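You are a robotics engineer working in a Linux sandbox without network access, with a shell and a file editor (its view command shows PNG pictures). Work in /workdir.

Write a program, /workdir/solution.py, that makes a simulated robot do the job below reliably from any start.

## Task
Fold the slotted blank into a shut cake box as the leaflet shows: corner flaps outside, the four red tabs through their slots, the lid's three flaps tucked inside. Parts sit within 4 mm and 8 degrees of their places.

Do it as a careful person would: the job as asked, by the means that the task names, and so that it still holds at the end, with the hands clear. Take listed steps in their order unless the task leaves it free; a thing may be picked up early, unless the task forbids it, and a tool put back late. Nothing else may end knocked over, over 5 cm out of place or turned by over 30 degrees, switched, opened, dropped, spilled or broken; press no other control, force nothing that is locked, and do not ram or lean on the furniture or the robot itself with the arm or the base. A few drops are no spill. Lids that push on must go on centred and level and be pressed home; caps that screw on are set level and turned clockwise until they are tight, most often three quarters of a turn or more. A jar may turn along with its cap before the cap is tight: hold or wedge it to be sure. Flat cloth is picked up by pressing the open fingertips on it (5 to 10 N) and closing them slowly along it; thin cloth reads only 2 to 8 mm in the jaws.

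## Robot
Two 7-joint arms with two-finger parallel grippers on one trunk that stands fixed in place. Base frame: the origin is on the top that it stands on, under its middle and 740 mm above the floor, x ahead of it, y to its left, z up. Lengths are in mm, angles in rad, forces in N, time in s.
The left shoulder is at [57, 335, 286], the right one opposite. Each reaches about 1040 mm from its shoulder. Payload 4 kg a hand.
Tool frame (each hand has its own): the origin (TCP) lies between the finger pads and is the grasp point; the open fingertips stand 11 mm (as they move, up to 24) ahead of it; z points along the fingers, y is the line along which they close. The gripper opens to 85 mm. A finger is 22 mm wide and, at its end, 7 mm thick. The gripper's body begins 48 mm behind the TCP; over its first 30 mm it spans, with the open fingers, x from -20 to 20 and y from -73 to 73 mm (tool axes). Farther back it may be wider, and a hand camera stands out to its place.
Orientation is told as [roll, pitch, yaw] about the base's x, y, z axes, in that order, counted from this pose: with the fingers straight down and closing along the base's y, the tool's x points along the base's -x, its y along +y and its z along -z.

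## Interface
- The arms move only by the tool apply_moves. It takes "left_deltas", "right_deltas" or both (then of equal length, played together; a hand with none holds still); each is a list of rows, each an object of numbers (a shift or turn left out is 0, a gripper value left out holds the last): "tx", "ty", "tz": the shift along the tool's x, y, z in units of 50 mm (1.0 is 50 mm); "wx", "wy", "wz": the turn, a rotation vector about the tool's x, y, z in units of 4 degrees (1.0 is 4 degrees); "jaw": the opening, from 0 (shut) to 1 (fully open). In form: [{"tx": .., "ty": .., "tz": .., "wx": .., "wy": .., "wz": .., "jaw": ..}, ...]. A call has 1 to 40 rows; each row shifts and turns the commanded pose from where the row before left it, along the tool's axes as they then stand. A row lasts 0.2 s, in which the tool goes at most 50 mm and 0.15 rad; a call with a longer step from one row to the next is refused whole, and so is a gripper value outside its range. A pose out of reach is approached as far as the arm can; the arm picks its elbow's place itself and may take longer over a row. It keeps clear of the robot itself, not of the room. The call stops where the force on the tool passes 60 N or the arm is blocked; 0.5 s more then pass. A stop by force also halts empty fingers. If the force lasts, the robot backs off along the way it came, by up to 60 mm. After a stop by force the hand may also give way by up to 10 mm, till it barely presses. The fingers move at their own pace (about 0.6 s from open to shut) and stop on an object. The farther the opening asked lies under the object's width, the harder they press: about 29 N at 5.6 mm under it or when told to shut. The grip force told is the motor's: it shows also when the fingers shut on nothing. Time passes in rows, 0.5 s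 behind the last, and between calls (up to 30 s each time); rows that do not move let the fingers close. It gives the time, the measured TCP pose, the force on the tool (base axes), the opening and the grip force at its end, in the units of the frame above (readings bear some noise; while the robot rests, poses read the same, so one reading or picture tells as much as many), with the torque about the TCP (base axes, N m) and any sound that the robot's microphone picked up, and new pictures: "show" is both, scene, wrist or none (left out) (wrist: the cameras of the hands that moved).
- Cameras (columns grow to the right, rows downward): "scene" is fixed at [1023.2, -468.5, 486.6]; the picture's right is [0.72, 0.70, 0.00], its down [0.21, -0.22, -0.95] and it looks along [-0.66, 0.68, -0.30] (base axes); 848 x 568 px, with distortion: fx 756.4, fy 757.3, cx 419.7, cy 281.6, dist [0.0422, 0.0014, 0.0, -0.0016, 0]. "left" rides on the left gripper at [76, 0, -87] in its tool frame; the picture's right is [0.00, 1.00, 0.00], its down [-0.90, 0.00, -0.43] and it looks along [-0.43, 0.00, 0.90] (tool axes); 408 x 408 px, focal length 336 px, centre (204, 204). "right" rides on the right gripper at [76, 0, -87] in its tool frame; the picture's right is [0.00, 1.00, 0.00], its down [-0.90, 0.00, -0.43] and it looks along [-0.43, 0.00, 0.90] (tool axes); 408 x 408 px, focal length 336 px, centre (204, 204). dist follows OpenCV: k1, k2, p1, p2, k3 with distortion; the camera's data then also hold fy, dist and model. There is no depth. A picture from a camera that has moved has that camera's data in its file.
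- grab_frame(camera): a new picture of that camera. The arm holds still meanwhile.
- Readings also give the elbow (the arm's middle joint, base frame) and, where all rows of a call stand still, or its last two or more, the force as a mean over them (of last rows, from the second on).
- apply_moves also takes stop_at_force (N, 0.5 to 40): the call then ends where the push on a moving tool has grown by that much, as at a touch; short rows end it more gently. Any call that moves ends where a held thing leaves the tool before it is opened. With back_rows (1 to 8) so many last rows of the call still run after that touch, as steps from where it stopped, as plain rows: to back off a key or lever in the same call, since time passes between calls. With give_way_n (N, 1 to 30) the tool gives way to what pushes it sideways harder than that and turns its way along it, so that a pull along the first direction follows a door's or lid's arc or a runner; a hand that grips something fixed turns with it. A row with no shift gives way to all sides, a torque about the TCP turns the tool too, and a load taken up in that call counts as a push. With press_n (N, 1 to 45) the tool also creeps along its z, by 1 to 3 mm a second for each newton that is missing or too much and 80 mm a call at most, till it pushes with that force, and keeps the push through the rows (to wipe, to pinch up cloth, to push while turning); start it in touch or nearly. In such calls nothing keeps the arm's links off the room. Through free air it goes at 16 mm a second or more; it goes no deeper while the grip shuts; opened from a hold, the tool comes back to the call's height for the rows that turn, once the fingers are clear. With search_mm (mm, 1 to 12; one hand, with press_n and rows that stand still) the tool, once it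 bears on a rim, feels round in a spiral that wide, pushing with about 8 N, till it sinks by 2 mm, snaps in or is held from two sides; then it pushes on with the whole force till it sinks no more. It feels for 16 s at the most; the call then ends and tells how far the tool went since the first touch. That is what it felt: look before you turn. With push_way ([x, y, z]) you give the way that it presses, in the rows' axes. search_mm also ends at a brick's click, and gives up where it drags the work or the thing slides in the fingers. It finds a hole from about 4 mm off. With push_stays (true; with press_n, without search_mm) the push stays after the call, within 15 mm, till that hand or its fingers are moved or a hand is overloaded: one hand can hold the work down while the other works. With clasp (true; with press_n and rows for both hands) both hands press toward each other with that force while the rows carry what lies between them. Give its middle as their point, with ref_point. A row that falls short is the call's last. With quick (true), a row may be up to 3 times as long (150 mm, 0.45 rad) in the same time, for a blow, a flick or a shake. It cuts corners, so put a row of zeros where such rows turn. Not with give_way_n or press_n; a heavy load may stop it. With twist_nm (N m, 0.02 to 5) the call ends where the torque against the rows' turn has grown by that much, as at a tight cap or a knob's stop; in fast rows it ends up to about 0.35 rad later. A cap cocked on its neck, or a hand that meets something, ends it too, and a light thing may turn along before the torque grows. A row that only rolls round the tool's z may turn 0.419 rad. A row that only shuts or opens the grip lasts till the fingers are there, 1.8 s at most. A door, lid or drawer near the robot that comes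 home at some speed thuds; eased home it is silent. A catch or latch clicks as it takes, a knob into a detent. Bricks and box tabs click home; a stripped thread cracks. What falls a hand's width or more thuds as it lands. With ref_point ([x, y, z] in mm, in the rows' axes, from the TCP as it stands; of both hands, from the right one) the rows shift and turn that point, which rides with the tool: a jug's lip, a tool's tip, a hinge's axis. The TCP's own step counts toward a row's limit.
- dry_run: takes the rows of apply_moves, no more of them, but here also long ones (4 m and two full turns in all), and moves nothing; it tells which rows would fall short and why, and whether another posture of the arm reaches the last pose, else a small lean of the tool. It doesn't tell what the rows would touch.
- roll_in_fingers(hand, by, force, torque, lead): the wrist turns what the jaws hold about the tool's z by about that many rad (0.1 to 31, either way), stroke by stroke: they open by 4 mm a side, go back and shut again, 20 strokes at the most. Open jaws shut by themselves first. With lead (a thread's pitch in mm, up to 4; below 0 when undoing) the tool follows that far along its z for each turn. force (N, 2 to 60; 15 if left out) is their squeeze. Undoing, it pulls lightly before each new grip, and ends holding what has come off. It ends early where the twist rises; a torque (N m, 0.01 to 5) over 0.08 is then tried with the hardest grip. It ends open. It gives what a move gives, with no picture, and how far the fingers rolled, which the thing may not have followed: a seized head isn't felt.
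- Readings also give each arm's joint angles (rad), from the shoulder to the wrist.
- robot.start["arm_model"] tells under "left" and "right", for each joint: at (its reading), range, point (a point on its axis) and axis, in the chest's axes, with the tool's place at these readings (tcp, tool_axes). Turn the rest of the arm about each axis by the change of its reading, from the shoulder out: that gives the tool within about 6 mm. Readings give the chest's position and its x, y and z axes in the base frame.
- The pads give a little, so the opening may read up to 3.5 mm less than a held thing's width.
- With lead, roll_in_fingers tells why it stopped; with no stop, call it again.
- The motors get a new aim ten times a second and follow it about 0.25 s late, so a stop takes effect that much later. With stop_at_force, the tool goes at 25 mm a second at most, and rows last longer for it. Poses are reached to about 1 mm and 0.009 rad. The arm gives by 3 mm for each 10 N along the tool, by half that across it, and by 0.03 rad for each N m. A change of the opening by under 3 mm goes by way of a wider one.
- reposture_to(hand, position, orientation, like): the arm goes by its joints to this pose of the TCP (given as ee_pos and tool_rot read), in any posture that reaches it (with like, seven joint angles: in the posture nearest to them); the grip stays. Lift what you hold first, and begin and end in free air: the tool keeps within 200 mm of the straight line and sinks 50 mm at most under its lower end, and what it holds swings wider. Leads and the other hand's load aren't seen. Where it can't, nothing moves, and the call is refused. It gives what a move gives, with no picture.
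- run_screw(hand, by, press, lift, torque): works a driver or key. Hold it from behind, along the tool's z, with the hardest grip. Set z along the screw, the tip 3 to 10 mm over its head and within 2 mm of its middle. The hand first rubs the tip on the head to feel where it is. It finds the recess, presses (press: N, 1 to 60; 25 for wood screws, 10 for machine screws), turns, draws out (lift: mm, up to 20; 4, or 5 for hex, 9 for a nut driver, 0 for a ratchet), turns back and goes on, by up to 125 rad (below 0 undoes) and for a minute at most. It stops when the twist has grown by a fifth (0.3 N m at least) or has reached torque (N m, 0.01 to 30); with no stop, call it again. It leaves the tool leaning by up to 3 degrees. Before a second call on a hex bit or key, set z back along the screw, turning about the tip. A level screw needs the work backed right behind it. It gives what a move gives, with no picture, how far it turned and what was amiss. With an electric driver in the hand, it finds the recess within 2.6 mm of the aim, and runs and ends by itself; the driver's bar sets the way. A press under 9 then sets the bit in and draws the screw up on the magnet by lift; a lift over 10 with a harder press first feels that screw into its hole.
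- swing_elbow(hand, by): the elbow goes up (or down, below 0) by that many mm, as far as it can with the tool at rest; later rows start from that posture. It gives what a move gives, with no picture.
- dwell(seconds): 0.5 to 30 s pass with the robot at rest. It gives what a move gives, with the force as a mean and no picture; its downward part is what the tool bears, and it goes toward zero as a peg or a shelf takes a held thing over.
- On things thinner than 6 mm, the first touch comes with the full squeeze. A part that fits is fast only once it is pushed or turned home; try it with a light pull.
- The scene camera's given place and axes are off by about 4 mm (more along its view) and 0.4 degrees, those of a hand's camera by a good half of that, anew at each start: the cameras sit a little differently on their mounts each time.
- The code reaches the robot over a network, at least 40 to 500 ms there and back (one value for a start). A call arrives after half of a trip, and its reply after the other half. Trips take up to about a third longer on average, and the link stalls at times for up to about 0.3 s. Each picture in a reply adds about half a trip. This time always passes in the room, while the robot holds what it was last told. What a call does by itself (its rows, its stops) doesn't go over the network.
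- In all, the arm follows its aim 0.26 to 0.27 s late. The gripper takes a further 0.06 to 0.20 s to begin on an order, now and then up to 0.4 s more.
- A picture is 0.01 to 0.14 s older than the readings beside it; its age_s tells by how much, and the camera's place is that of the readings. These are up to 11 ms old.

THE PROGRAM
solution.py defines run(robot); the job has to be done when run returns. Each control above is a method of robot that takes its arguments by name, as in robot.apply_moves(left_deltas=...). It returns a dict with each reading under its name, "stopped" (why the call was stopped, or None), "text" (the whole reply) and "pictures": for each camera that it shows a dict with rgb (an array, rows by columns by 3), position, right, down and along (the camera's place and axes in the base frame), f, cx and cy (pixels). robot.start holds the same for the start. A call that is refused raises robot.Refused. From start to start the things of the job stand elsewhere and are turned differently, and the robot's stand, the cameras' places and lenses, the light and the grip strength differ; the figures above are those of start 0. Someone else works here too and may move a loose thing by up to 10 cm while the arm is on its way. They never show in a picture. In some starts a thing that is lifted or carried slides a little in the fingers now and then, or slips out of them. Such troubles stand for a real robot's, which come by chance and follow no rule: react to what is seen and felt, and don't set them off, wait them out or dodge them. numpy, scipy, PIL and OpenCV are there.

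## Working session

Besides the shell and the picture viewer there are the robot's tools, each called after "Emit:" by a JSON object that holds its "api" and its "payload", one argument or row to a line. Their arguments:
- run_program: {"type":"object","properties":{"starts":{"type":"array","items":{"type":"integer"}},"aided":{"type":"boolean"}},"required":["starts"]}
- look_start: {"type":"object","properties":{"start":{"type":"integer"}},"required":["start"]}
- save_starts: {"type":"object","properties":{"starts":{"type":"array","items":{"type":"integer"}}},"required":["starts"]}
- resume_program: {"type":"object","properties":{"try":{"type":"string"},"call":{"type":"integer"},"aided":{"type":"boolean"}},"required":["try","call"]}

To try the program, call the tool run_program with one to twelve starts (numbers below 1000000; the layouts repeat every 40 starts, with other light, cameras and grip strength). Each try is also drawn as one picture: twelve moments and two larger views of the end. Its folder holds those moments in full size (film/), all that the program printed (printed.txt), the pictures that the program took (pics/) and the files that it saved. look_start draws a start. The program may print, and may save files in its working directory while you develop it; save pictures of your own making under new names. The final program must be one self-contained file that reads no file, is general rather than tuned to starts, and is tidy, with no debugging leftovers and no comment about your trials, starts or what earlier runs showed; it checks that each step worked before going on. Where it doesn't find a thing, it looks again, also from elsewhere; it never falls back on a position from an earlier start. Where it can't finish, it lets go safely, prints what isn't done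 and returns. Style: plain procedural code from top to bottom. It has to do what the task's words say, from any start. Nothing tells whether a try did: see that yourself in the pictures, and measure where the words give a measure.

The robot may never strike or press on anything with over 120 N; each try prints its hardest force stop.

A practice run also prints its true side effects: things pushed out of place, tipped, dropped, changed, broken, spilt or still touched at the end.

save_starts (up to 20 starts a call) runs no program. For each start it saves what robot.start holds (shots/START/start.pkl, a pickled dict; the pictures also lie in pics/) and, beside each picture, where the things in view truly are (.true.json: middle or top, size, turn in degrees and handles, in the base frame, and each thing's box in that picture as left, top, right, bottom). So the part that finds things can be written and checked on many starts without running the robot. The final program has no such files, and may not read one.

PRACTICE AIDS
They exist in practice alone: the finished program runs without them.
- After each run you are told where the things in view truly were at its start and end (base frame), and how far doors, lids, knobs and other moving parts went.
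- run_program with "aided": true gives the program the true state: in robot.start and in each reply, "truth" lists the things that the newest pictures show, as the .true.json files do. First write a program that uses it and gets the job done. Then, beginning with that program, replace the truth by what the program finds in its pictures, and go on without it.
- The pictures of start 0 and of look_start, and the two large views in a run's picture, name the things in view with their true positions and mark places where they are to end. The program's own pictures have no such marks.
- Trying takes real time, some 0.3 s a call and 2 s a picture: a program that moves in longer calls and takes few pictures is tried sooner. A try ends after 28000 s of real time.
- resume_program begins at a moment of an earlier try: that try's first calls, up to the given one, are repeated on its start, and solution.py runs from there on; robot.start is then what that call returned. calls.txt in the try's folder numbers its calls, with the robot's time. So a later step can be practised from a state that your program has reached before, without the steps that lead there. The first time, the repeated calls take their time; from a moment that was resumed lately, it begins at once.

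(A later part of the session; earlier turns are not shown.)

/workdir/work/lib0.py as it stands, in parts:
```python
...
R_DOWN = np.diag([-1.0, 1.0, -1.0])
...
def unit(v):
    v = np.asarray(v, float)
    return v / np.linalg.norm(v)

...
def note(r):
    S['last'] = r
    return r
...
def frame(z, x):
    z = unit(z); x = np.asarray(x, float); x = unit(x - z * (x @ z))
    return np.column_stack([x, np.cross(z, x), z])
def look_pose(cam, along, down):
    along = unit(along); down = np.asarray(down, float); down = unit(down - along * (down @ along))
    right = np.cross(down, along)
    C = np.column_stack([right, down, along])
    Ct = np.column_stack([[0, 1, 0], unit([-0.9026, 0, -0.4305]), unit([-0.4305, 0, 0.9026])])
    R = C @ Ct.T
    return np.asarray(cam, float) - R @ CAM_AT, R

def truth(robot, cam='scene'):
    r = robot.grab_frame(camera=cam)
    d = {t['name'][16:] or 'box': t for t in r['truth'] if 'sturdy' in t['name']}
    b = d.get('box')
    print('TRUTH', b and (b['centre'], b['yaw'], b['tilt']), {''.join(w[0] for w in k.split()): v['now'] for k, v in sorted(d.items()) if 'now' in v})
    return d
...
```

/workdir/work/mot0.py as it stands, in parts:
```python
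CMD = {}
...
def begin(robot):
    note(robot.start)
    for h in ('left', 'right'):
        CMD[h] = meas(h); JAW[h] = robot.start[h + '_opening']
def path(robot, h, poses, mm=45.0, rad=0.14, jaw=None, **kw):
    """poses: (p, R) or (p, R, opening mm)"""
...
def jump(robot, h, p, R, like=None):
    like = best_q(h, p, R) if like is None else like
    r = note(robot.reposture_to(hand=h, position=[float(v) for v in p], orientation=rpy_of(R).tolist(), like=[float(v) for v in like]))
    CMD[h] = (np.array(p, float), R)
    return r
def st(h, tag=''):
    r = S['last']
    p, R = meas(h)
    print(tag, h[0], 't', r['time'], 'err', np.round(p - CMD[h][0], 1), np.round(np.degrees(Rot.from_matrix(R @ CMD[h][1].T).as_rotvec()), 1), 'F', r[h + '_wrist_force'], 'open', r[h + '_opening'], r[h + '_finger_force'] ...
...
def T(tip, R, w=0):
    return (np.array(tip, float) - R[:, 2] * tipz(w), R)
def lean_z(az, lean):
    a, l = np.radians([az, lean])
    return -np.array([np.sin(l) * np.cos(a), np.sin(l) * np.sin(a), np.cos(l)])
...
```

Emit:
{"api": "run_program", "payload": {
  "starts": [19],
  "aided": true
}}

```text
start 19: the program ran to its end; ended at 141 s after 48 calls; force stops 0; side effects: cakebox is still touched; cakebox left is still touched; picture: runs/007_start19/film.png
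truly, at the start (base frame, mm): sturdy cake box middle [220.0, -12.0, 1.0], turned -166.0 degrees; cake box leaflet middle [487.0, -317.0, 133.0], turned -87.0 degrees; green staff t-shirt middle [607.0, 143.0, 44.0], its own corners (two of the hem, then the upper outer ends) [[513.0, 135.0, 4.0], [617.0, 162.0, 2.0], [526.0, 14.0, 12.0], [538.0, 202.0, 1.0]], the middle of its top edge [717.0, 111.0, 5.0], 12% lying open; sturdy cake box left dust flap middle [350.0, -174.0, 6.0], turned to 14.0 degrees (shut 90.0, open 0.0); sturdy cake box front left tab middle [304.0, 90.0, 12.0], turned to 16.0 degrees (shut 84.0, open 0.0); sturdy cake box back left tab middle [342.0, -64.0, 8.0], turned to 16.0 degrees (shut 84.0, open 0.0); sturdy cake box tuck flap middle [282.0, -262.0, 4.0], turned to 16.0 degrees (shut 90.0, open 0.0); sturdy cake box back left corner flap middle [325.0, -82.0, 3.0], turned to 10.0 degrees (shut 90.0, open 0.0); sturdy cake box front left corner flap middle [280.0, 98.0, 10.0], turned to 10.0 degrees (shut 90.0, open 0.0); sturdy cake box lid middle [265.0, -194.0, 1.0], turned to -0.0 degrees (shut 90.0, open 0.0); sturdy cake box left wall middle [319.0, 13.0, 9.0], turned to 14.0 degrees (shut 90.0, open 0.0); sturdy cake box back wall middle [243.0, -103.0, 1.0], turned to -0.0 degrees (shut 90.0, open 0.0); sturdy cake box right dust flap middle [181.0, -215.0, 6.0], turned to 14.0 degrees (shut 90.0, open 0.0); sturdy cake box front wall middle [198.0, 79.0, 8.0], turned to 12.0 degrees (shut 90.0, open 0.0); sturdy cake box back right corner flap middle [160.0, -123.0, 3.0], turned to 10.0 degrees (shut 90.0, open 0.0)
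truly, at the end (base frame, mm): sturdy cake box middle [217.0, -12.0, 1.0], turned -165.0 degrees; sturdy cake box left wall middle [295.0, 10.0, 33.0], turned to 71.3 degrees (shut 90.0, open 0.0); sturdy cake box right wall middle [119.0, -39.0, 9.0], turned to 14.0 degrees (shut 90.0, open 0.0); sturdy cake box back right corner flap middle [161.0, -124.0, 3.0], turned to 10.0 degrees (shut 90.0, open 0.0); sturdy cake box back right tab middle [137.0, -117.0, 8.0], turned to 16.0 degrees (shut 84.0, open 0.0); sturdy cake box front left tab middle [298.0, 92.0, 12.0], turned to 16.0 degrees (shut 84.0, open 0.0); sturdy cake box back wall middle [243.0, -103.0, 1.0], turned to 0.1 degrees (shut 90.0, open 0.0); sturdy cake box front left corner flap middle [275.0, 100.0, 10.0], turned to 10.0 degrees (shut 90.0, open 0.0); sturdy cake box back left tab middle [341.0, -61.0, 8.0], turned to 16.0 degrees (shut 84.0, open 0.0); sturdy cake box front right tab middle [95.0, 36.0, 12.0], turned to 16.0 degrees (shut 84.0, open 0.0); sturdy cake box front right corner flap middle [111.0, 54.0, 10.0], turned to 10.0 degrees (shut 90.0, open 0.0); sturdy cake box front wall middle [193.0, 78.0, 8.0], turned to 12.0 degrees (shut 90.0, open 0.0); sturdy cake box back left corner flap middle [324.0, -79.0, 3.0], turned to 10.0 degrees (shut 90.0, open 0.0); sturdy cake box right dust flap middle [184.0, -216.0, 6.0], turned to 14.0 degrees (shut 90.0, open 0.0); sturdy cake box lid middle [268.0, -193.0, 1.0], turned to -0.1 degrees (shut 90.0, open 0.0); sturdy cake box left dust flap middle [351.0, -170.0, 6.0], turned to 14.0 degrees (shut 90.0, open 0.0)
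truly, parts that move: sturdy cake box left dust flap turns from 90 (shut) to 0 (open) degrees: 14 at the start, 14 to 14 on the way, 14 at the end; sturdy cake box front left tab turns from 84 (shut) to 0 (open) degrees: 16 at the start, 16 to 16 on the way, 16 at the end; sturdy cake box back left tab turns from 84 (shut) to 0 (open) degrees: 16 at the start, 16 to 16 on the way, 16 at the end; sturdy cake box tuck flap turns from 90 (shut) to 0 (open) degrees: 16 at the start, 16 to 16 on the way, 16 at the end; sturdy cake box back left corner flap turns from 90 (shut) to 0 (open) degrees: 10 at the start, 10 to 10 on the way, 10 at the end; sturdy cake box front left corner flap turns from 90 (shut) to 0 (open) degrees: 10 at the start, 10 to 10 on the way, 10 at the end; sturdy cake box lid turns from 90 (shut) to 0 (open) degrees: -0 at the start, -0.1 to -0 on the way, -0.1 at the end; sturdy cake box left wall turns from 90 (shut) to 0 (open) degrees: 14 at the start, 14 to 112.2 on the way, 71.3 at the end
f': 10.0, 'frt': 16.0, 'fw': 12.0, 'ldf': 14.0, 'lw': 55.5, 'l': -0.1, 'rdf': 14.0, 'rw': 14.0}
TRUTH ([216.0, -14.0, 1.0], -165.0, 0) {'blcf': 10.0, 'blt': 16.0, 'brcf': 10.0, 'brt': 16.0, 'bw': 0.1, 'flcf': 10.0, 'flt': 16.0, 'frcf': 10.0, 'frt': 16.0, 'fw': 12.0, 'ldf': 14.0, 'lw': 14.9, 'l': -0.1, 'rdf': 14.0, 'rw': 14.0}
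90 l t 100.1 err [-0.4  0.1  0.3] [ 0.1  0.  -0.1] F [0.3, 0.3, 1.9] open 0.0 24.6 []
 r t 100.1 err [-3.  -2.2  2.7] [-0.6  0.3  0.1] F [-4.6, -2.5, 11.0] open 0.0 21.3 []
TRUTH ([216.0, -13.0, 1.0], -165.0, 0) {'blcf': 10.0, 'blt': 16.0, 'brcf': 10.0, 'brt': 16.0, 'bw': 0.1, 'flcf': 10.0, 'flt': 16.0, 'frcf': 10.0, 'frt': 16.0, 'fw': 12.0, 'ldf': 14.0, 'lw': 82.9, 'l': -0.1, 'rdf': 14.0, 'rw': 14.0}
TRUTH ([216.0, -13.0, 1.0], -165.0, 0) {'blcf': 10.0, 'blt': 16.0, 'brcf': 10.0, 'brt': 16.0, 'bw': 0.1, 'flcf': 10.0, 'flt': 16.0, 'frcf': 10.0, 'frt': 16.0, 'fw': 12.0, 'ldf': 14.0, 'lw': 43.5, 'l': -0.1, 'rdf': 14.0, 'rw': 14.0}
105 l t 107.3 err [-0.2  0.2 -0.5] [ 0.1  0.  -0.1] F [0.4, 0.5, -0.8] open 0.0 25.4 []
 r t 107.3 err [-2.3 -1.6  2.8] [-0.5  0.2  0. ] F [-3.9, -3.0, 11.3] open 0.0 21.5 []
TRUTH ([216.0, -13.0, 1.0], -164.0, 0) {'blcf': 10.0, 'blt': 16.0, 'brcf': 10.0, 'brt': 16.0, 'bw': 0.1, 'flcf': 10.0, 'flt': 16.0, 'frcf': 10.0, 'frt': 16.0, 'fw': 12.0, 'ldf': 14.0, 'lw': 97.8, 'l': -0.1, 'rdf': 14.0, 'rw': 14.0}
TRUTH ([217.0, -12.0, 1.0], -164.0, 0) {'blcf': 10.0, 'blt': 16.0, 'brcf': 10.0, 'brt': 16.0, 'bw': 0.1, 'flcf': 10.0, 'flt': 16.0, 'frcf': 10.0, 'frt': 16.0, 'fw': 12.0, 'ldf': 14.0, 'lw': 57.2, 'l': -0.1, 'rdf': 14.0, 'rw': 14.0}
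120 l t 114.8 err [ 0.3 -0.1  0.2] [ 0.1  0.  -0.1] F [0.6, -0.4, 0.9] open 0.0 24.7 []
 r t 114.8 err [-1.6 -1.1  2.8] [-0.4  0.1  0. ] F [-2.1, -2.5, 10.0] open 0.0 21.4 []
TRUTH ([217.0, -12.0, 1.0], -164.0, 0) {'blcf': 10.0, 'blt': 16.0, 'brcf': 10.0, 'brt': 16.0, 'bw': 0.1, 'flcf': 10.0, 'flt': 16.0, 'frcf': 10.0, 'frt': 16.0, 'fw': 12.0, 'ldf': 14.0, 'lw': 112.1, 'l': -0.1, 'rdf': 14.0, 'rw': 14.0}
TRUTH ([217.0, -12.0, 1.0], -164.0, 0) {'blcf': 10.0, 'blt': 16.0, 'brcf': 10.0, 'brt': 16.0, 'bw': 0.1, 'flcf': 10.0, 'flt': 16.0, 'frcf': 10.0, 'frt': 16.0, 'fw': 12.0, 'ldf': 14.0, 'lw': 71.0, 'l': -0.1, 'rdf': 14.0, 'rw': 14.0}
TRUTH ([217.0, -12.0, 1.0], -165.0, 0) {'blcf': 10.0, 'blt': 16.0, 'brcf': 10.0, 'brt': 16.0, 'bw': 0.1, 'flcf': 10.0, 'flt': 16.0, 'frcf': 10.0, 'frt': 16.0, 'fw': 12.0, 'ldf': 14.0, 'lw': 71.3, 'l': -0.1, 'rdf': 14.0, 'rw': 14.0}
real 221.65432977676392
```

```bash
cd /workdir; head -22 runs/007_start19/printed.txt | sed -e "s/'blcf.*'lw'/lw/" | cut -c1-170; ls runs/007_start19/pics/*left.png; python3 -c "
import cv2,numpy as np,glob
fs=sorted(glob.glob('runs/007_start19/pics/*_left.png'))[1:]
ims=[cv2.resize(cv2.imread(f)[::-1,::-1],None,fx=1.3,fy=1.3,interpolation=cv2.INTER_CUBIC) for f in fs]
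while len(ims)<6: ims.append(ims[0]*0)
cv2.imwrite('work/v.png',np.vstack([np.hstack(ims[:3]),np.hstack(ims[3:6])]))
"
```

```text
 r t 10.2 err [-0.3  0.2  0. ] [-0.   0.1  0. ] F [0.3, 0.5, 1.3] open 85.3 0.1 []
(array([329.7, -59.8, 200.1]), array([[ 9.99997917e-01, -4.07346399e-04, -1.99999850e-03],
       [-4.07345584e-04, -9.99999917e-01,  8.14692255e-07],
       [-1.99999867e-03,  5.29395592e-23, -9.99998000e-01]]))
(array([330. , -59.7, 199.7]), array([[-0.00179632, -0.99999388,  0.00300358],
       [-0.99999639,  0.00180232,  0.0019946 ],
       [-0.002     , -0.00299999, -0.9999935 ]]))
 r t 70.0 err [-0.7 -0.3 -0.2] [-0.2 -0.1 -0. ] F [-0.3, 0.1, 0.3] open 0.0 25.0 []
 r t 71.3 err [-0.3  0.1  0.2] [-0.3  0.  -0.1] F [-0.2, 0.3, 0.0] open 0.0 24.4 []
press r t 72.9 err [-0.7 -0.1  3. ] [-0.2 -0.1  0.1] F [-1.8, 0.8, 9.0] open 0.0 20.7 []
 l t 79.8 err [-0.1  0.4  0.1] [ 0.1  0.  -0.1] F [-1.3, 0.6, 0.3] open 0.0 25.0 []
 l t 81.3 err [ 0.2 -0.  -0.3] [ 0.1  0.1 -0.1] F [0.0, 0.5, 0.9] open 0.0 24.7 []
TRUTH ([220.0, -12.0, 1.0], -166.0, 0) {lw: 14.0, 'l': -0.0, 'rdf': 14.0, 'rw': 14.0}
30 l t 85.5 err [4.5 2.2 1.4] [ 0.2 -0.4  0.1] F [6.6, 5.4, 2.6] open 0.0 25.2 []
 r t 85.5 err [-3.  -2.   2.7] [-0.6  0.3  0.1] F [-4.5, -2.9, 10.8] open 0.0 21.0 []
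TRUTH ([217.0, -13.0, 1.0], -165.0, 0) {lw: 28.1, 'l': -0.0, 'rdf': 14.0, 'rw': 14.0}
TRUTH ([216.0, -14.0, 1.0], -165.0, 0) {lw: 14.3, 'l': -0.0, 'rdf': 14.0, 'rw': 14.0}
60 l t 92.7 err [1.2 1.  1.2] [ 0.1 -0.   0. ] F [2.8, 1.4, 2.6] open 0.0 24.9 []
 r t 92.7 err [-3.3 -2.4  2.7] [-0.6  0.3  0.1] F [-5.0, -3.4, 11.0] open 0.0 21.2 []
TRUTH ([216.0, -14.0, 1.0], -165.0, 0) {lw: 55.5, 'l': -0.1, 'rdf': 14.0, 'rw': 14.0}
TRUTH ([216.0, -14.0, 1.0], -165.0, 0) {lw: 14.9, 'l': -0.1, 'rdf': 14.0, 'rw': 14.0}
90 l t 100.1 err [-0.4  0.1  0.3] [ 0.1  0.  -0.1] F [0.3, 0.3, 1.9] open 0.0 24.6 []
runs/007_start19/pics/000_left.png
runs/007_start19/pics/006_left.png
runs/007_start19/pics/008_left.png
runs/007_start19/pics/011_left.png
runs/007_start19/pics/016_left.png
runs/007_start19/pics/019_left.png
runs/007_start19/pics/021_left.png
```

View /workdir/work/v.png

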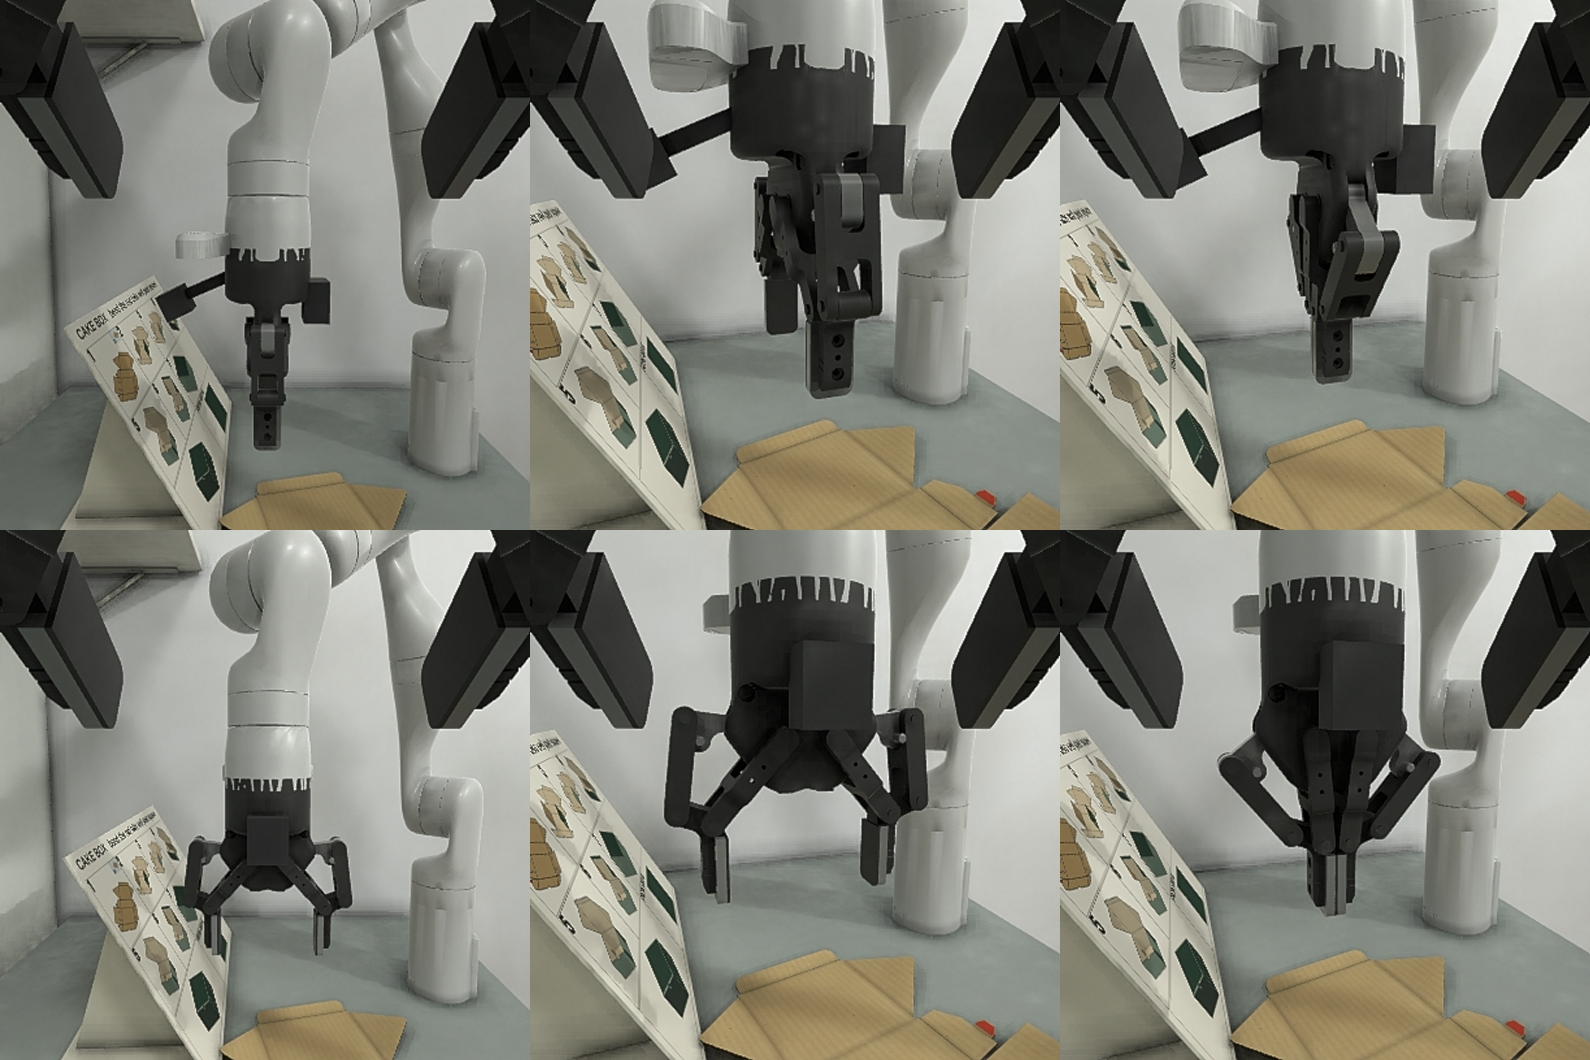

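```bash
cd /workdir
cat > work/prim0.py <<'E'

Z = np.array([0, 0, 1.0])
def fit_box(tr):
    piv = {'back left corner flap': (-71, 94.9), 'back right corner flap': (71, 94.9), 'back wall': (0, 61), 'front wall': (0, -61), 'left wall': (-69, 0), 'right wall': (69, 0), 'lid': (0, 128), 'tuck flap': (0, 248)}
    d = {t['name'][16:] or 'box': t for t in tr if 'sturdy' in t['name']}
    flat = 'back wall' in d and abs(d['back wall']['now']) < 1 and ('lid' not in d or abs(d['lid']['now']) < 1)
    keys = [k for k in piv if k in d and (flat or k.endswith('wall'))]
    A = np.array([piv[k] for k in keys], float); Bp = np.array([d[k]['pivot'][:2] for k in keys], float)
    a, b = A - A.mean(0), Bp - Bp.mean(0)
    yaw = np.arctan2((a[:, 0] * b[:, 1] - a[:, 1] * b[:, 0]).sum(), (a * b).sum())
    B = Rot.from_euler('z', yaw).as_matrix()
    return np.r_[Bp.mean(0) - B[:2, :2] @ A.mean(0), 0], B
def tip_corners(R):
    return np.array([[sx * 11, sy * 7, 0] for sx in (-1, 1) for sy in (-1, 1)]) @ R.T
def fold_tip(R, hinge, u, n, L, ang, d, press=0.0):
    """closed fingertip's middle so that the panel (hinge point, flat direction u, fold direction n) stands at ang"""
    a = np.radians(ang)
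    e, m = u * np.cos(a) + n * np.sin(a), n * np.cos(a) - u * np.sin(a)
    ax = np.cross(u, n)
    f = -R[:, 2]; f = unit(f - ax * (f @ ax))
    C = tip_corners(R)
    lead = np.cross(ax, f)
    if f @ m < 0:
        v = C[np.argmax(C @ lead)]
        p = hinge + L * e - m - d * f + press * lead
    else:
        v = C[np.argmax(C @ m)]
        p = hinge + (L - d) * e - m
    return p - (v - ax * (v @ ax))
E
cat > work/e3.py <<'E'
def run(robot):
    t0 = time.time()
    begin(robot)
    c, B = fit_box(robot.start['truth'])
    W = lambda *v: c + B @ np.array(v, float)
    D = lambda *v: B @ np.array(v, float)
    path(robot, 'left', [CMD['left']] * 2, jaw=85)
    Rv = frame([0, 0, -1], D(0, 1, 0))
    first = True
    for pt in ((-90, -55), (-90, 55), (-80, 170), (-40, 240), (0, -110)):
        p, R = look_pose(W(pt[0], pt[1], 150), [0, 0, -1], [0.3, -1, 0])
        if first: jump(robot, 'left', p, R)
        else: path(robot, 'left', [(p, R)])
        first = False
        robot.grab_frame(camera='left')
    jump(robot, 'left', [380, 200, 200], R_DOWN)
    path(robot, 'left', [CMD['left']], jaw=0)
    path(robot, 'right', [CMD['right']], jaw=0)
    Rh = frame(lean_z(-90, 10), [0, -1, 0])
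    jump(robot, 'right', *T(W(45, 35, 100), Rh))
    path(robot, 'right', [T(W(45, 35, 15), Rh)])
    path(robot, 'right', [T(W(45, 35, 0), Rh)], mm=5); st('right', 'press')
    Rw = frame(lean_z(100, 10), D(0, -1, 0))
    hinge, u = W(-69, -35, 1), D(-1, 0, 0)
    ft = lambda ang, d=11, press=0: T(fold_tip(Rw, hinge, u, Z, 66.5, ang, d, press), Rw)
    p0 = ft(14, press=-6)
    jump(robot, 'left', p0[0] + [0, 0, 80], Rw)
    path(robot, 'left', [p0])
    path(robot, 'left', [ft(14, press=1.5)], mm=4); st('left', 'touch')
    path(robot, 'left', [ft(a, press=np.interp(a, [25, 50], [1.5, 0])) for a in range(17, 60, 4)]); st('left', '57')
    truth(robot)
    path(robot, 'left', [ft(a) for a in range(60, 111, 5)]); st('left', '110')
    truth(robot)
    note(robot.dwell(seconds=25))
    path(robot, 'left', [ft(a) for a in range(110, 50, -5)]); st('left', 'back')
    truth(robot)
    path(robot, 'left', [ft(a) for a in range(56, 132, 5)]); st('left', '131'); st('right')
    truth(robot)
    path(robot, 'left', [ft(a) for a in range(131, 70, -5)]); st('left', 'back')
    truth(robot)
    note(robot.dwell(seconds=25))
    truth(robot)
    print('real', time.time() - t0)
E
cat > mk.sh <<'E'
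#!/bin/sh
cd /workdir/work; cat lib0.py kin0.py mot0.py prim0.py "$@" > ../solution.py; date
E
chmod +x mk.sh; ./mk.sh e3.py
```

```text
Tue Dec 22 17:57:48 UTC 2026
```

Emit:
{"api": "run_program", "payload": {
  "starts": [19],
  "aided": true
}}

```text
start 19: the program ran to its end; ended at 155 s after 33 calls; force stops 0; side effects: cakebox is still touched; picture: runs/008_start19/film.png
truly, at the start (base frame, mm): sturdy cake box middle [220.0, -12.0, 1.0], turned -166.0 degrees; cake box leaflet middle [487.0, -317.0, 133.0], turned -87.0 degrees; green staff t-shirt middle [607.0, 143.0, 44.0], its own corners (two of the hem, then the upper outer ends) [[513.0, 135.0, 4.0], [617.0, 162.0, 2.0], [526.0, 14.0, 12.0], [538.0, 202.0, 1.0]], the middle of its top edge [717.0, 111.0, 5.0], 12% lying open; sturdy cake box left dust flap middle [350.0, -174.0, 6.0], turned to 14.0 degrees (shut 90.0, open 0.0); sturdy cake box front left tab middle [304.0, 90.0, 12.0], turned to 16.0 degrees (shut 84.0, open 0.0); sturdy cake box back left tab middle [342.0, -64.0, 8.0], turned to 16.0 degrees (shut 84.0, open 0.0); sturdy cake box tuck flap middle [282.0, -262.0, 4.0], turned to 16.0 degrees (shut 90.0, open 0.0); sturdy cake box back left corner flap middle [325.0, -82.0, 3.0], turned to 10.0 degrees (shut 90.0, open 0.0); sturdy cake box front left corner flap middle [280.0, 98.0, 10.0], turned to 10.0 degrees (shut 90.0, open 0.0); sturdy cake box lid middle [265.0, -194.0, 1.0], turned to -0.0 degrees (shut 90.0, open 0.0); sturdy cake box left wall middle [319.0, 13.0, 9.0], turned to 14.0 degrees (shut 90.0, open 0.0); sturdy cake box back wall middle [243.0, -103.0, 1.0], turned to -0.0 degrees (shut 90.0, open 0.0); sturdy cake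 box right dust flap middle [181.0, -215.0, 6.0], turned to 14.0 degrees (shut 90.0, open 0.0); sturdy cake box front wall middle [198.0, 79.0, 8.0], turned to 12.0 degrees (shut 90.0, open 0.0); sturdy cake box back right corner flap middle [160.0, -123.0, 3.0], turned to 10.0 degrees (shut 90.0, open 0.0)
truly, at the end (base frame, mm): sturdy cake box middle [221.0, -11.0, 1.0], turned -166.0 degrees; sturdy cake box back right corner flap middle [161.0, -122.0, 3.0], turned to 10.0 degrees (shut 90.0, open 0.0); sturdy cake box right wall middle [122.0, -36.0, 9.0], turned to 14.0 degrees (shut 90.0, open 0.0); sturdy cake box front left tab middle [305.0, 90.0, 12.0], turned to 16.0 degrees (shut 84.0, open 0.0); sturdy cake box back right tab middle [138.0, -114.0, 8.0], turned to 16.0 degrees (shut 84.0, open 0.0); sturdy cake box back wall middle [243.0, -103.0, 1.0], turned to 0.1 degrees (shut 90.0, open 0.0); sturdy cake box left wall middle [321.0, 13.0, 8.0], turned to 11.9 degrees (shut 90.0, open 0.0); sturdy cake box front left corner flap middle [281.0, 98.0, 10.0], turned to 10.0 degrees (shut 90.0, open 0.0); sturdy cake box front wall middle [199.0, 80.0, 8.0], turned to 12.0 degrees (shut 90.0, open 0.0); sturdy cake box front right tab middle [100.0, 40.0, 12.0], turned to 16.0 degrees (shut 84.0, open 0.0); sturdy cake box back left tab middle [343.0, -64.0, 8.0], turned to 16.0 degrees (shut 84.0, open 0.0); sturdy cake box front right corner flap middle [117.0, 58.0, 10.0], turned to 10.0 degrees (shut 90.0, open 0.0); sturdy cake box back left corner flap middle [325.0, -82.0, 3.0], turned to 10.0 degrees (shut 90.0, open 0.0); sturdy cake box right dust flap middle [181.0, -215.0, 6.0], turned to 14.0 degrees (shut 90.0, open 0.0); sturdy cake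 box lid middle [266.0, -194.0, 1.0], turned to -0.1 degrees (shut 90.0, open 0.0); sturdy cake box left dust flap middle [350.0, -173.0, 6.0], turned to 14.0 degrees (shut 90.0, open 0.0)
truly, parts that move: sturdy cake box left dust flap turns from 90 (shut) to 0 (open) degrees: 14 at the start, 14 to 14 on the way, 14 at the end; sturdy cake box front left tab turns from 84 (shut) to 0 (open) degrees: 16 at the start, 16 to 16 on the way, 16 at the end; sturdy cake box back left tab turns from 84 (shut) to 0 (open) degrees: 16 at the start, 16 to 16 on the way, 16 at the end; sturdy cake box tuck flap turns from 90 (shut) to 0 (open) degrees: 16 at the start, 16 to 16 on the way, 16 at the end; sturdy cake box back left corner flap turns from 90 (shut) to 0 (open) degrees: 10 at the start, 10 to 10 on the way, 10 at the end; sturdy cake box front left corner flap turns from 90 (shut) to 0 (open) degrees: 10 at the start, 10 to 10 on the way, 10 at the end; sturdy cake box lid turns from 90 (shut) to 0 (open) degrees: -0 at the start, -0.1 to -0 on the way, -0.1 at the end; sturdy cake box left wall turns from 90 (shut) to 0 (open) degrees: 14 at the start, 7.4 to 14 on the way, 11.9 at the end
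press r t 63.4 err [-0.1 -0.7  2.7] [0.1 0.  0.1] F [0.4, -1.5, 9.0] open 0.0 21.3 []
touch l t 81.5 err [-0.7  0.2  0.4] [-0.  -0.1 -0. ] F [0.5, 0.7, 0.0] open 0.0 25.0 []
57 l t 84.9 err [0.4 1.  0.6] [-0.  -0.1 -0. ] F [-0.1, 0.2, 0.0] open 0.0 25.3 []
TRUTH ([220.0, -11.0, 1.0], -166.0, 0) {'blcf': 10.0, 'blt': 16.0, 'brcf': 10.0, 'brt': 16.0, 'bw': 0.1, 'flcf': 10.0, 'flt': 16.0, 'frcf': 10.0, 'frt': 16.0, 'fw': 12.0, 'ldf': 14.0, 'lw': 11.8, 'l': -0.0, 'rdf': 14.0, 'rw': 14.0}
110 l t 88.7 err [-0.7  0.3 -0.7] [-0.  -0.1 -0. ] F [0.2, 0.7, -0.3] open 0.0 24.9 []
TRUTH ([220.0, -11.0, 1.0], -166.0, 0) {'blcf': 10.0, 'blt': 16.0, 'brcf': 10.0, 'brt': 16.0, 'bw': 0.1, 'flcf': 10.0, 'flt': 16.0, 'frcf': 10.0, 'frt': 16.0, 'fw': 12.0, 'ldf': 14.0, 'lw': 11.8, 'l': -0.0, 'rdf': 14.0, 'rw': 14.0}
back l t 118.7 err [0.  0.4 0.9] [-0.1 -0.1 -0. ] F [0.0, 0.1, 0.7] open 0.0 24.8 []
TRUTH ([221.0, -11.0, 1.0], -166.0, 0) {'blcf': 10.0, 'blt': 16.0, 'brcf': 10.0, 'brt': 16.0, 'bw': 0.1, 'flcf': 10.0, 'flt': 16.0, 'frcf': 10.0, 'frt': 16.0, 'fw': 12.0, 'ldf': 14.0, 'lw': 11.8, 'l': -0.1, 'rdf': 14.0, 'rw': 14.0}
131 l t 123.5 err [-0.1  0.3  0.2] [-0.  -0.1 -0. ] F [-0.5, -0.6, -0.4] open 0.0 25.0 []
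 r t 123.5 err [ 0.5 -0.3  2.9] [0.2 0.  0.1] F [-1.1, 0.0, 10.4] open 0.0 21.1 []
TRUTH ([221.0, -11.0, 1.0], -166.0, 0) {'blcf': 10.0, 'brcf': 10.0, 'brt': 16.0, 'bw': 0.1, 'flcf': 10.0, 'frcf': 10.0, 'frt': 16.0, 'fw': 12.0, 'ldf': 14.0, 'lw': 11.8, 'l': -0.1, 'rdf': 14.0, 'rw': 14.0, 'tf': 16.0}
back l t 127.7 err [-0.   0.3 -0.7] [-0. -0. -0.] F [0.2, 0.2, -0.3] open 0.0 24.8 []
TRUTH ([221.0, -11.0, 1.0], -166.0, 0) {'blcf': 10.0, 'blt': 16.0, 'brcf': 10.0, 'brt': 16.0, 'bw': 0.1, 'flcf': 10.0, 'flt': 16.0, 'frcf': 10.0, 'frt': 16.0, 'fw': 12.0, 'ldf': 14.0, 'lw': 11.8, 'l': -0.1, 'rdf': 14.0, 'rw': 14.0}
TRUTH ([221.0, -11.0, 1.0], -166.0, 0) {'blcf': 10.0, 'blt': 16.0, 'brcf': 10.0, 'brt': 16.0, 'bw': 0.1, 'flcf': 10.0, 'flt': 16.0, 'frcf': 10.0, 'frt': 16.0, 'fw': 12.0, 'ldf': 14.0, 'lw': 11.9, 'l': -0.1, 'rdf': 14.0, 'rw': 14.0}
real 214.61538553237915
```

```bash
cd /workdir; sed -i 's/if f @ m < 0:/if f @ m > 0:/' work/prim0.py; cat > work/rect.py <<'E'
import json,glob,cv2,numpy as np,pickle
from l import *
exec(open('prim0.py').read())
tr=json.load(open('../shots/19/pics/000_scene.true.json'))['things']
c,B=fit_box(tr);print(c,np.degrees(np.arctan2(B[1,0],B[0,0])))
fs=sorted(glob.glob('../runs/008_start19/pics/*_left.png'))[1:]
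def rx(a):return Rot.from_euler('x',a,degrees=True).as_matrix()
def ry(a):return Rot.from_euler('y',a,degrees=True).as_matrix()
def rect(f,o,M,ur,vr,s=8):
    P=json.load(open(f[:-4]+'.json'));im=cv2.imread(f)
    us,vs=np.meshgrid(np.arange(ur[0],ur[1],1/s),np.arange(vr[1],vr[0],-1/s))
    X=(np.stack([us,vs,0*us+1],-1)@M.T+o)@B.T+c-P['position']
    z=X@P['along'];u=X@P['right']/z*P['f']+P['cx']-.5;v=X@P['down']/z*P['f']+P['cy']-.5
    r=cv2.remap(im,u.astype('f4'),v.astype('f4'),cv2.INTER_CUBIC)
    for a in range(int(np.ceil(ur[0]/10))*10,ur[1],10):
        for b in range(int(np.ceil(vr[0]/10))*10,vr[1],10):
            cv2.drawMarker(r,(int((a-ur[0])*s),int((vr[1]-b)*s)),(255,0,0),0,7)
        cv2.putText(r,str(a),(int((a-ur[0])*s)-10,12),0,.45,(0,255,255),1)
    for b in range(int(np.ceil(vr[0]/10))*10,vr[1],10): cv2.putText(r,str(b),(0,int((vr[1]-b)*s)+4),0,.45,(0,255,255),1)
    return r
a=rect(fs[1],[-69,0,1],ry(14),(-75,10),(5,75))
b=rect(fs[1],[-71,61,1],ry(10),(-50,10),(-4,72))
d=rect(fs[2],[-66.6,128,1],ry(14),(-70,10),(-5,125),4)
e=rect(fs[3],[0,248,1],rx(16),(-80,0),(-10,25),8)
f=rect(fs[4],[0,-61,1],rx(-12),(-80,20),(-75,-45),8)
out=np.zeros((1130,1200,3),'u1')
def put(im,y,x): out[y:y+im.shape[0],x:x+im.shape[1]]=im
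put(a,0,0);put(b,0,700);put(d,610,0);put(e,610,340);put(f,890,340)
cv2.imwrite('v.png',out)
E
cat work/lib0.py work/kin0.py work/mot0.py > work/l.py; cd work; python3 rect.py
```

```text
[220.03295898 -11.66801655   0.        ] -166.0065148078467
```

View /workdir/work/v.png

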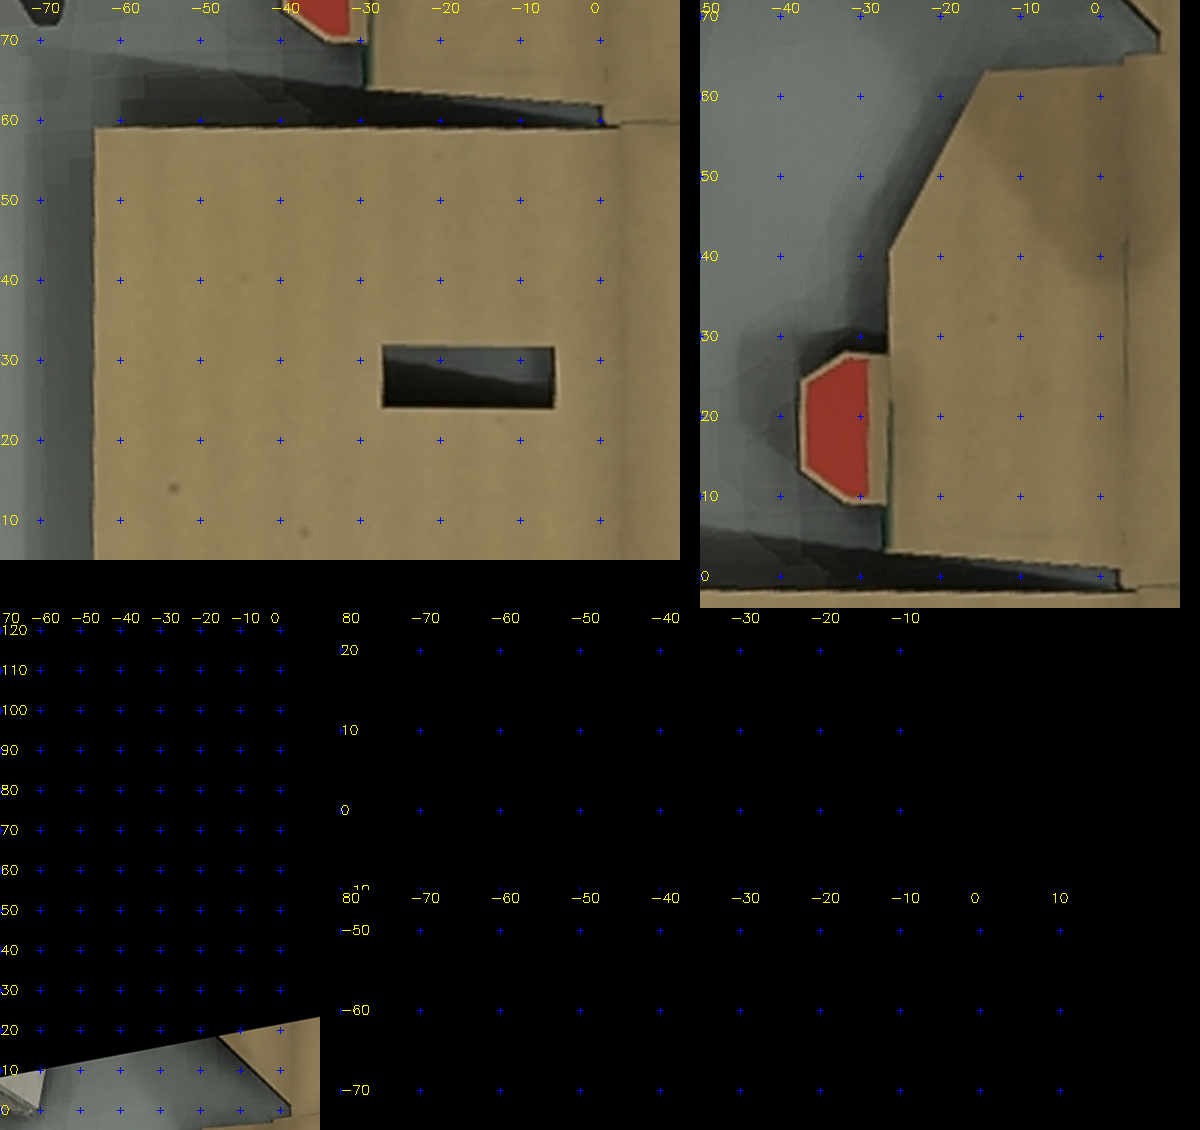

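```bash
cd /workdir; for f in runs/008_start19/pics/*_left.json; do echo $f; cut -c1-150 $f; echo; done | head -20; head -20 runs/008_start19/calls.txt; cat > work/e3b.py <<'E'
def run(robot):
    t0 = time.time()
    begin(robot)
    c, B = np.array([220.0, -11.7, 0]), Rot.from_euler('z', -166, degrees=True).as_matrix()
    W = lambda *v: c + B @ np.array(v, float)
    D = lambda *v: B @ np.array(v, float)
    path(robot, 'left', [CMD['left']], jaw=0)
    path(robot, 'right', [CMD['right']], jaw=0)
    Rh = frame(lean_z(-90, 10), [0, -1, 0])
    jump(robot, 'right', *T(W(45, 35, 100), Rh))
    path(robot, 'right', [T(W(45, 35, 15), Rh)])
    path(robot, 'right', [T(W(45, 35, 0), Rh)], mm=5); st('right', 'press')
    Rw = frame(lean_z(100, 10), D(0, -1, 0))
    hinge, u = W(-69, -35, 1), D(-1, 0, 0)
    ft = lambda ang, d=11, press=0: T(fold_tip(Rw, hinge, u, Z, 66.3, ang, d, press), Rw)
    p0 = ft(14, press=-6)
    jump(robot, 'left', p0[0] + [0, 0, 80], Rw)
    path(robot, 'left', [p0])
    path(robot, 'left', [ft(14, press=1.5)], mm=4); st('left', 'touch')
    path(robot, 'left', [ft(a, press=np.interp(a, [25, 50], [1.5, 0])) for a in range(17, 60, 4)]); st('left', '57')
    truth(robot)
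    path(robot, 'left', [ft(a) for a in range(60, 111, 5)]); st('left', '110')
    truth(robot)
    note(robot.dwell(seconds=25))
    path(robot, 'left', [ft(a) for a in range(110, 50, -5)]); st('left', 'back')
    truth(robot)
    path(robot, 'left', [ft(a) for a in range(56, 132, 5)]); st('left', '131'); st('right')
    truth(robot)
    path(robot, 'left', [ft(a) for a in range(131, 70, -5)]); st('left', 'back')
    truth(robot)
    note(robot.dwell(seconds=15))
    truth(robot)
    # front left tab, pushed with the pad's back
    Rw = frame(lean_z(100, 10), D(0, -1, 0))
    C = tip_corners(Rw); inward = D(1, 0, 0)
    def at(x, z):
        p = W(-x, -79, 0) - inward * (C @ inward).max()
        p[2] = z - C[:, 2].min()
        return T(p, Rw)
    path(robot, 'left', [(CMD['left'][0] + D(-50, 0, 0), Rw), at(118, 30), at(118, 10)])
    for x, z in ((108, 10), (103, 10), (99, 11), (96, 11.5), (94, 11.5)):
        path(robot, 'left', [at(x, z)], mm=3); st('left', x)
        truth(robot, 'left')
    path(robot, 'left', [at(115, 14)], mm=4)
    truth(robot, 'left')
    print('real', time.time() - t0)
E
sed -i "s/if 'now' in v})/if 'now' in v and abs(v['now'] - {'ap': 10, 'ab': 16, 'll': 14, 'id': 0}[k[-2:]]) > 0.3 and v['now'] not in (0, 0.1, 12, 14, 16)})/" work/lib0.py; ./mk.sh e3b.py
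```

```text
runs/008_start19/pics/000_left.json
{"position": [424.2, 209.9, 332.6], "right": [-0.0003, 1.0, -0.0001], "down": [0.9025, 0.0003, 0.4305], "along": [0.4305, 0.0001, -0.9025], "f": 335.7

runs/008_start19/pics/004_left.json
{"position": [293.2, 63.1, 148.4], "right": [0.9583, 0.2858, 0.0006], "down": [0.2858, -0.9583, -0.0033], "along": [-0.0004, 0.0033, -1.0], "f": 335.7

runs/008_start19/pics/006_left.json
{"position": [318.9, -43.2, 148.8], "right": [0.9584, 0.2855, 0.0005], "down": [0.2855, -0.9584, -0.0029], "along": [-0.0003, 0.0029, -1.0], "f": 335.

runs/008_start19/pics/009_left.json
{"position": [320.2, -48.4, 148.9], "right": [0.9584, 0.2856, 0.0004], "down": [0.2856, -0.9584, -0.0032], "along": [-0.0005, 0.0033, -1.0], "f": 335.

runs/008_start19/pics/011_left.json
{"position": [298.0, -126.5, 147.6], "right": [0.9585, 0.2853, 0.0004], "down": [0.2853, -0.9585, -0.0033], "along": [-0.0006, 0.0032, -1.0], "f": 335

runs/008_start19/pics/014_left.json
{"position": [174.4, 203.8, 150.0], "right": [0.9584, 0.2853, 0.0006], "down": [0.2853, -0.9584, -0.003], "along": [-0.0003, 0.003, -1.0], "f": 335.7,

1 1.2 s apply_moves
2 18.1 s reposture_to
3 18.5 s grab_frame
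4 21.7 s apply_moves
5 22.1 s grab_frame
6 23.5 s apply_moves
7 23.9 s grab_frame
8 27.0 s apply_moves
9 27.4 s grab_frame
10 31.3 s apply_moves
11 31.7 s grab_frame
12 47.2 s reposture_to
13 48.9 s apply_moves
14 50.6 s apply_moves
15 60.4 s reposture_to
16 61.8 s apply_moves
17 63.4 s apply_moves
18 79.0 s reposture_to
19 80.4 s apply_moves
20 81.5 s apply_moves
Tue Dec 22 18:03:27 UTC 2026
```

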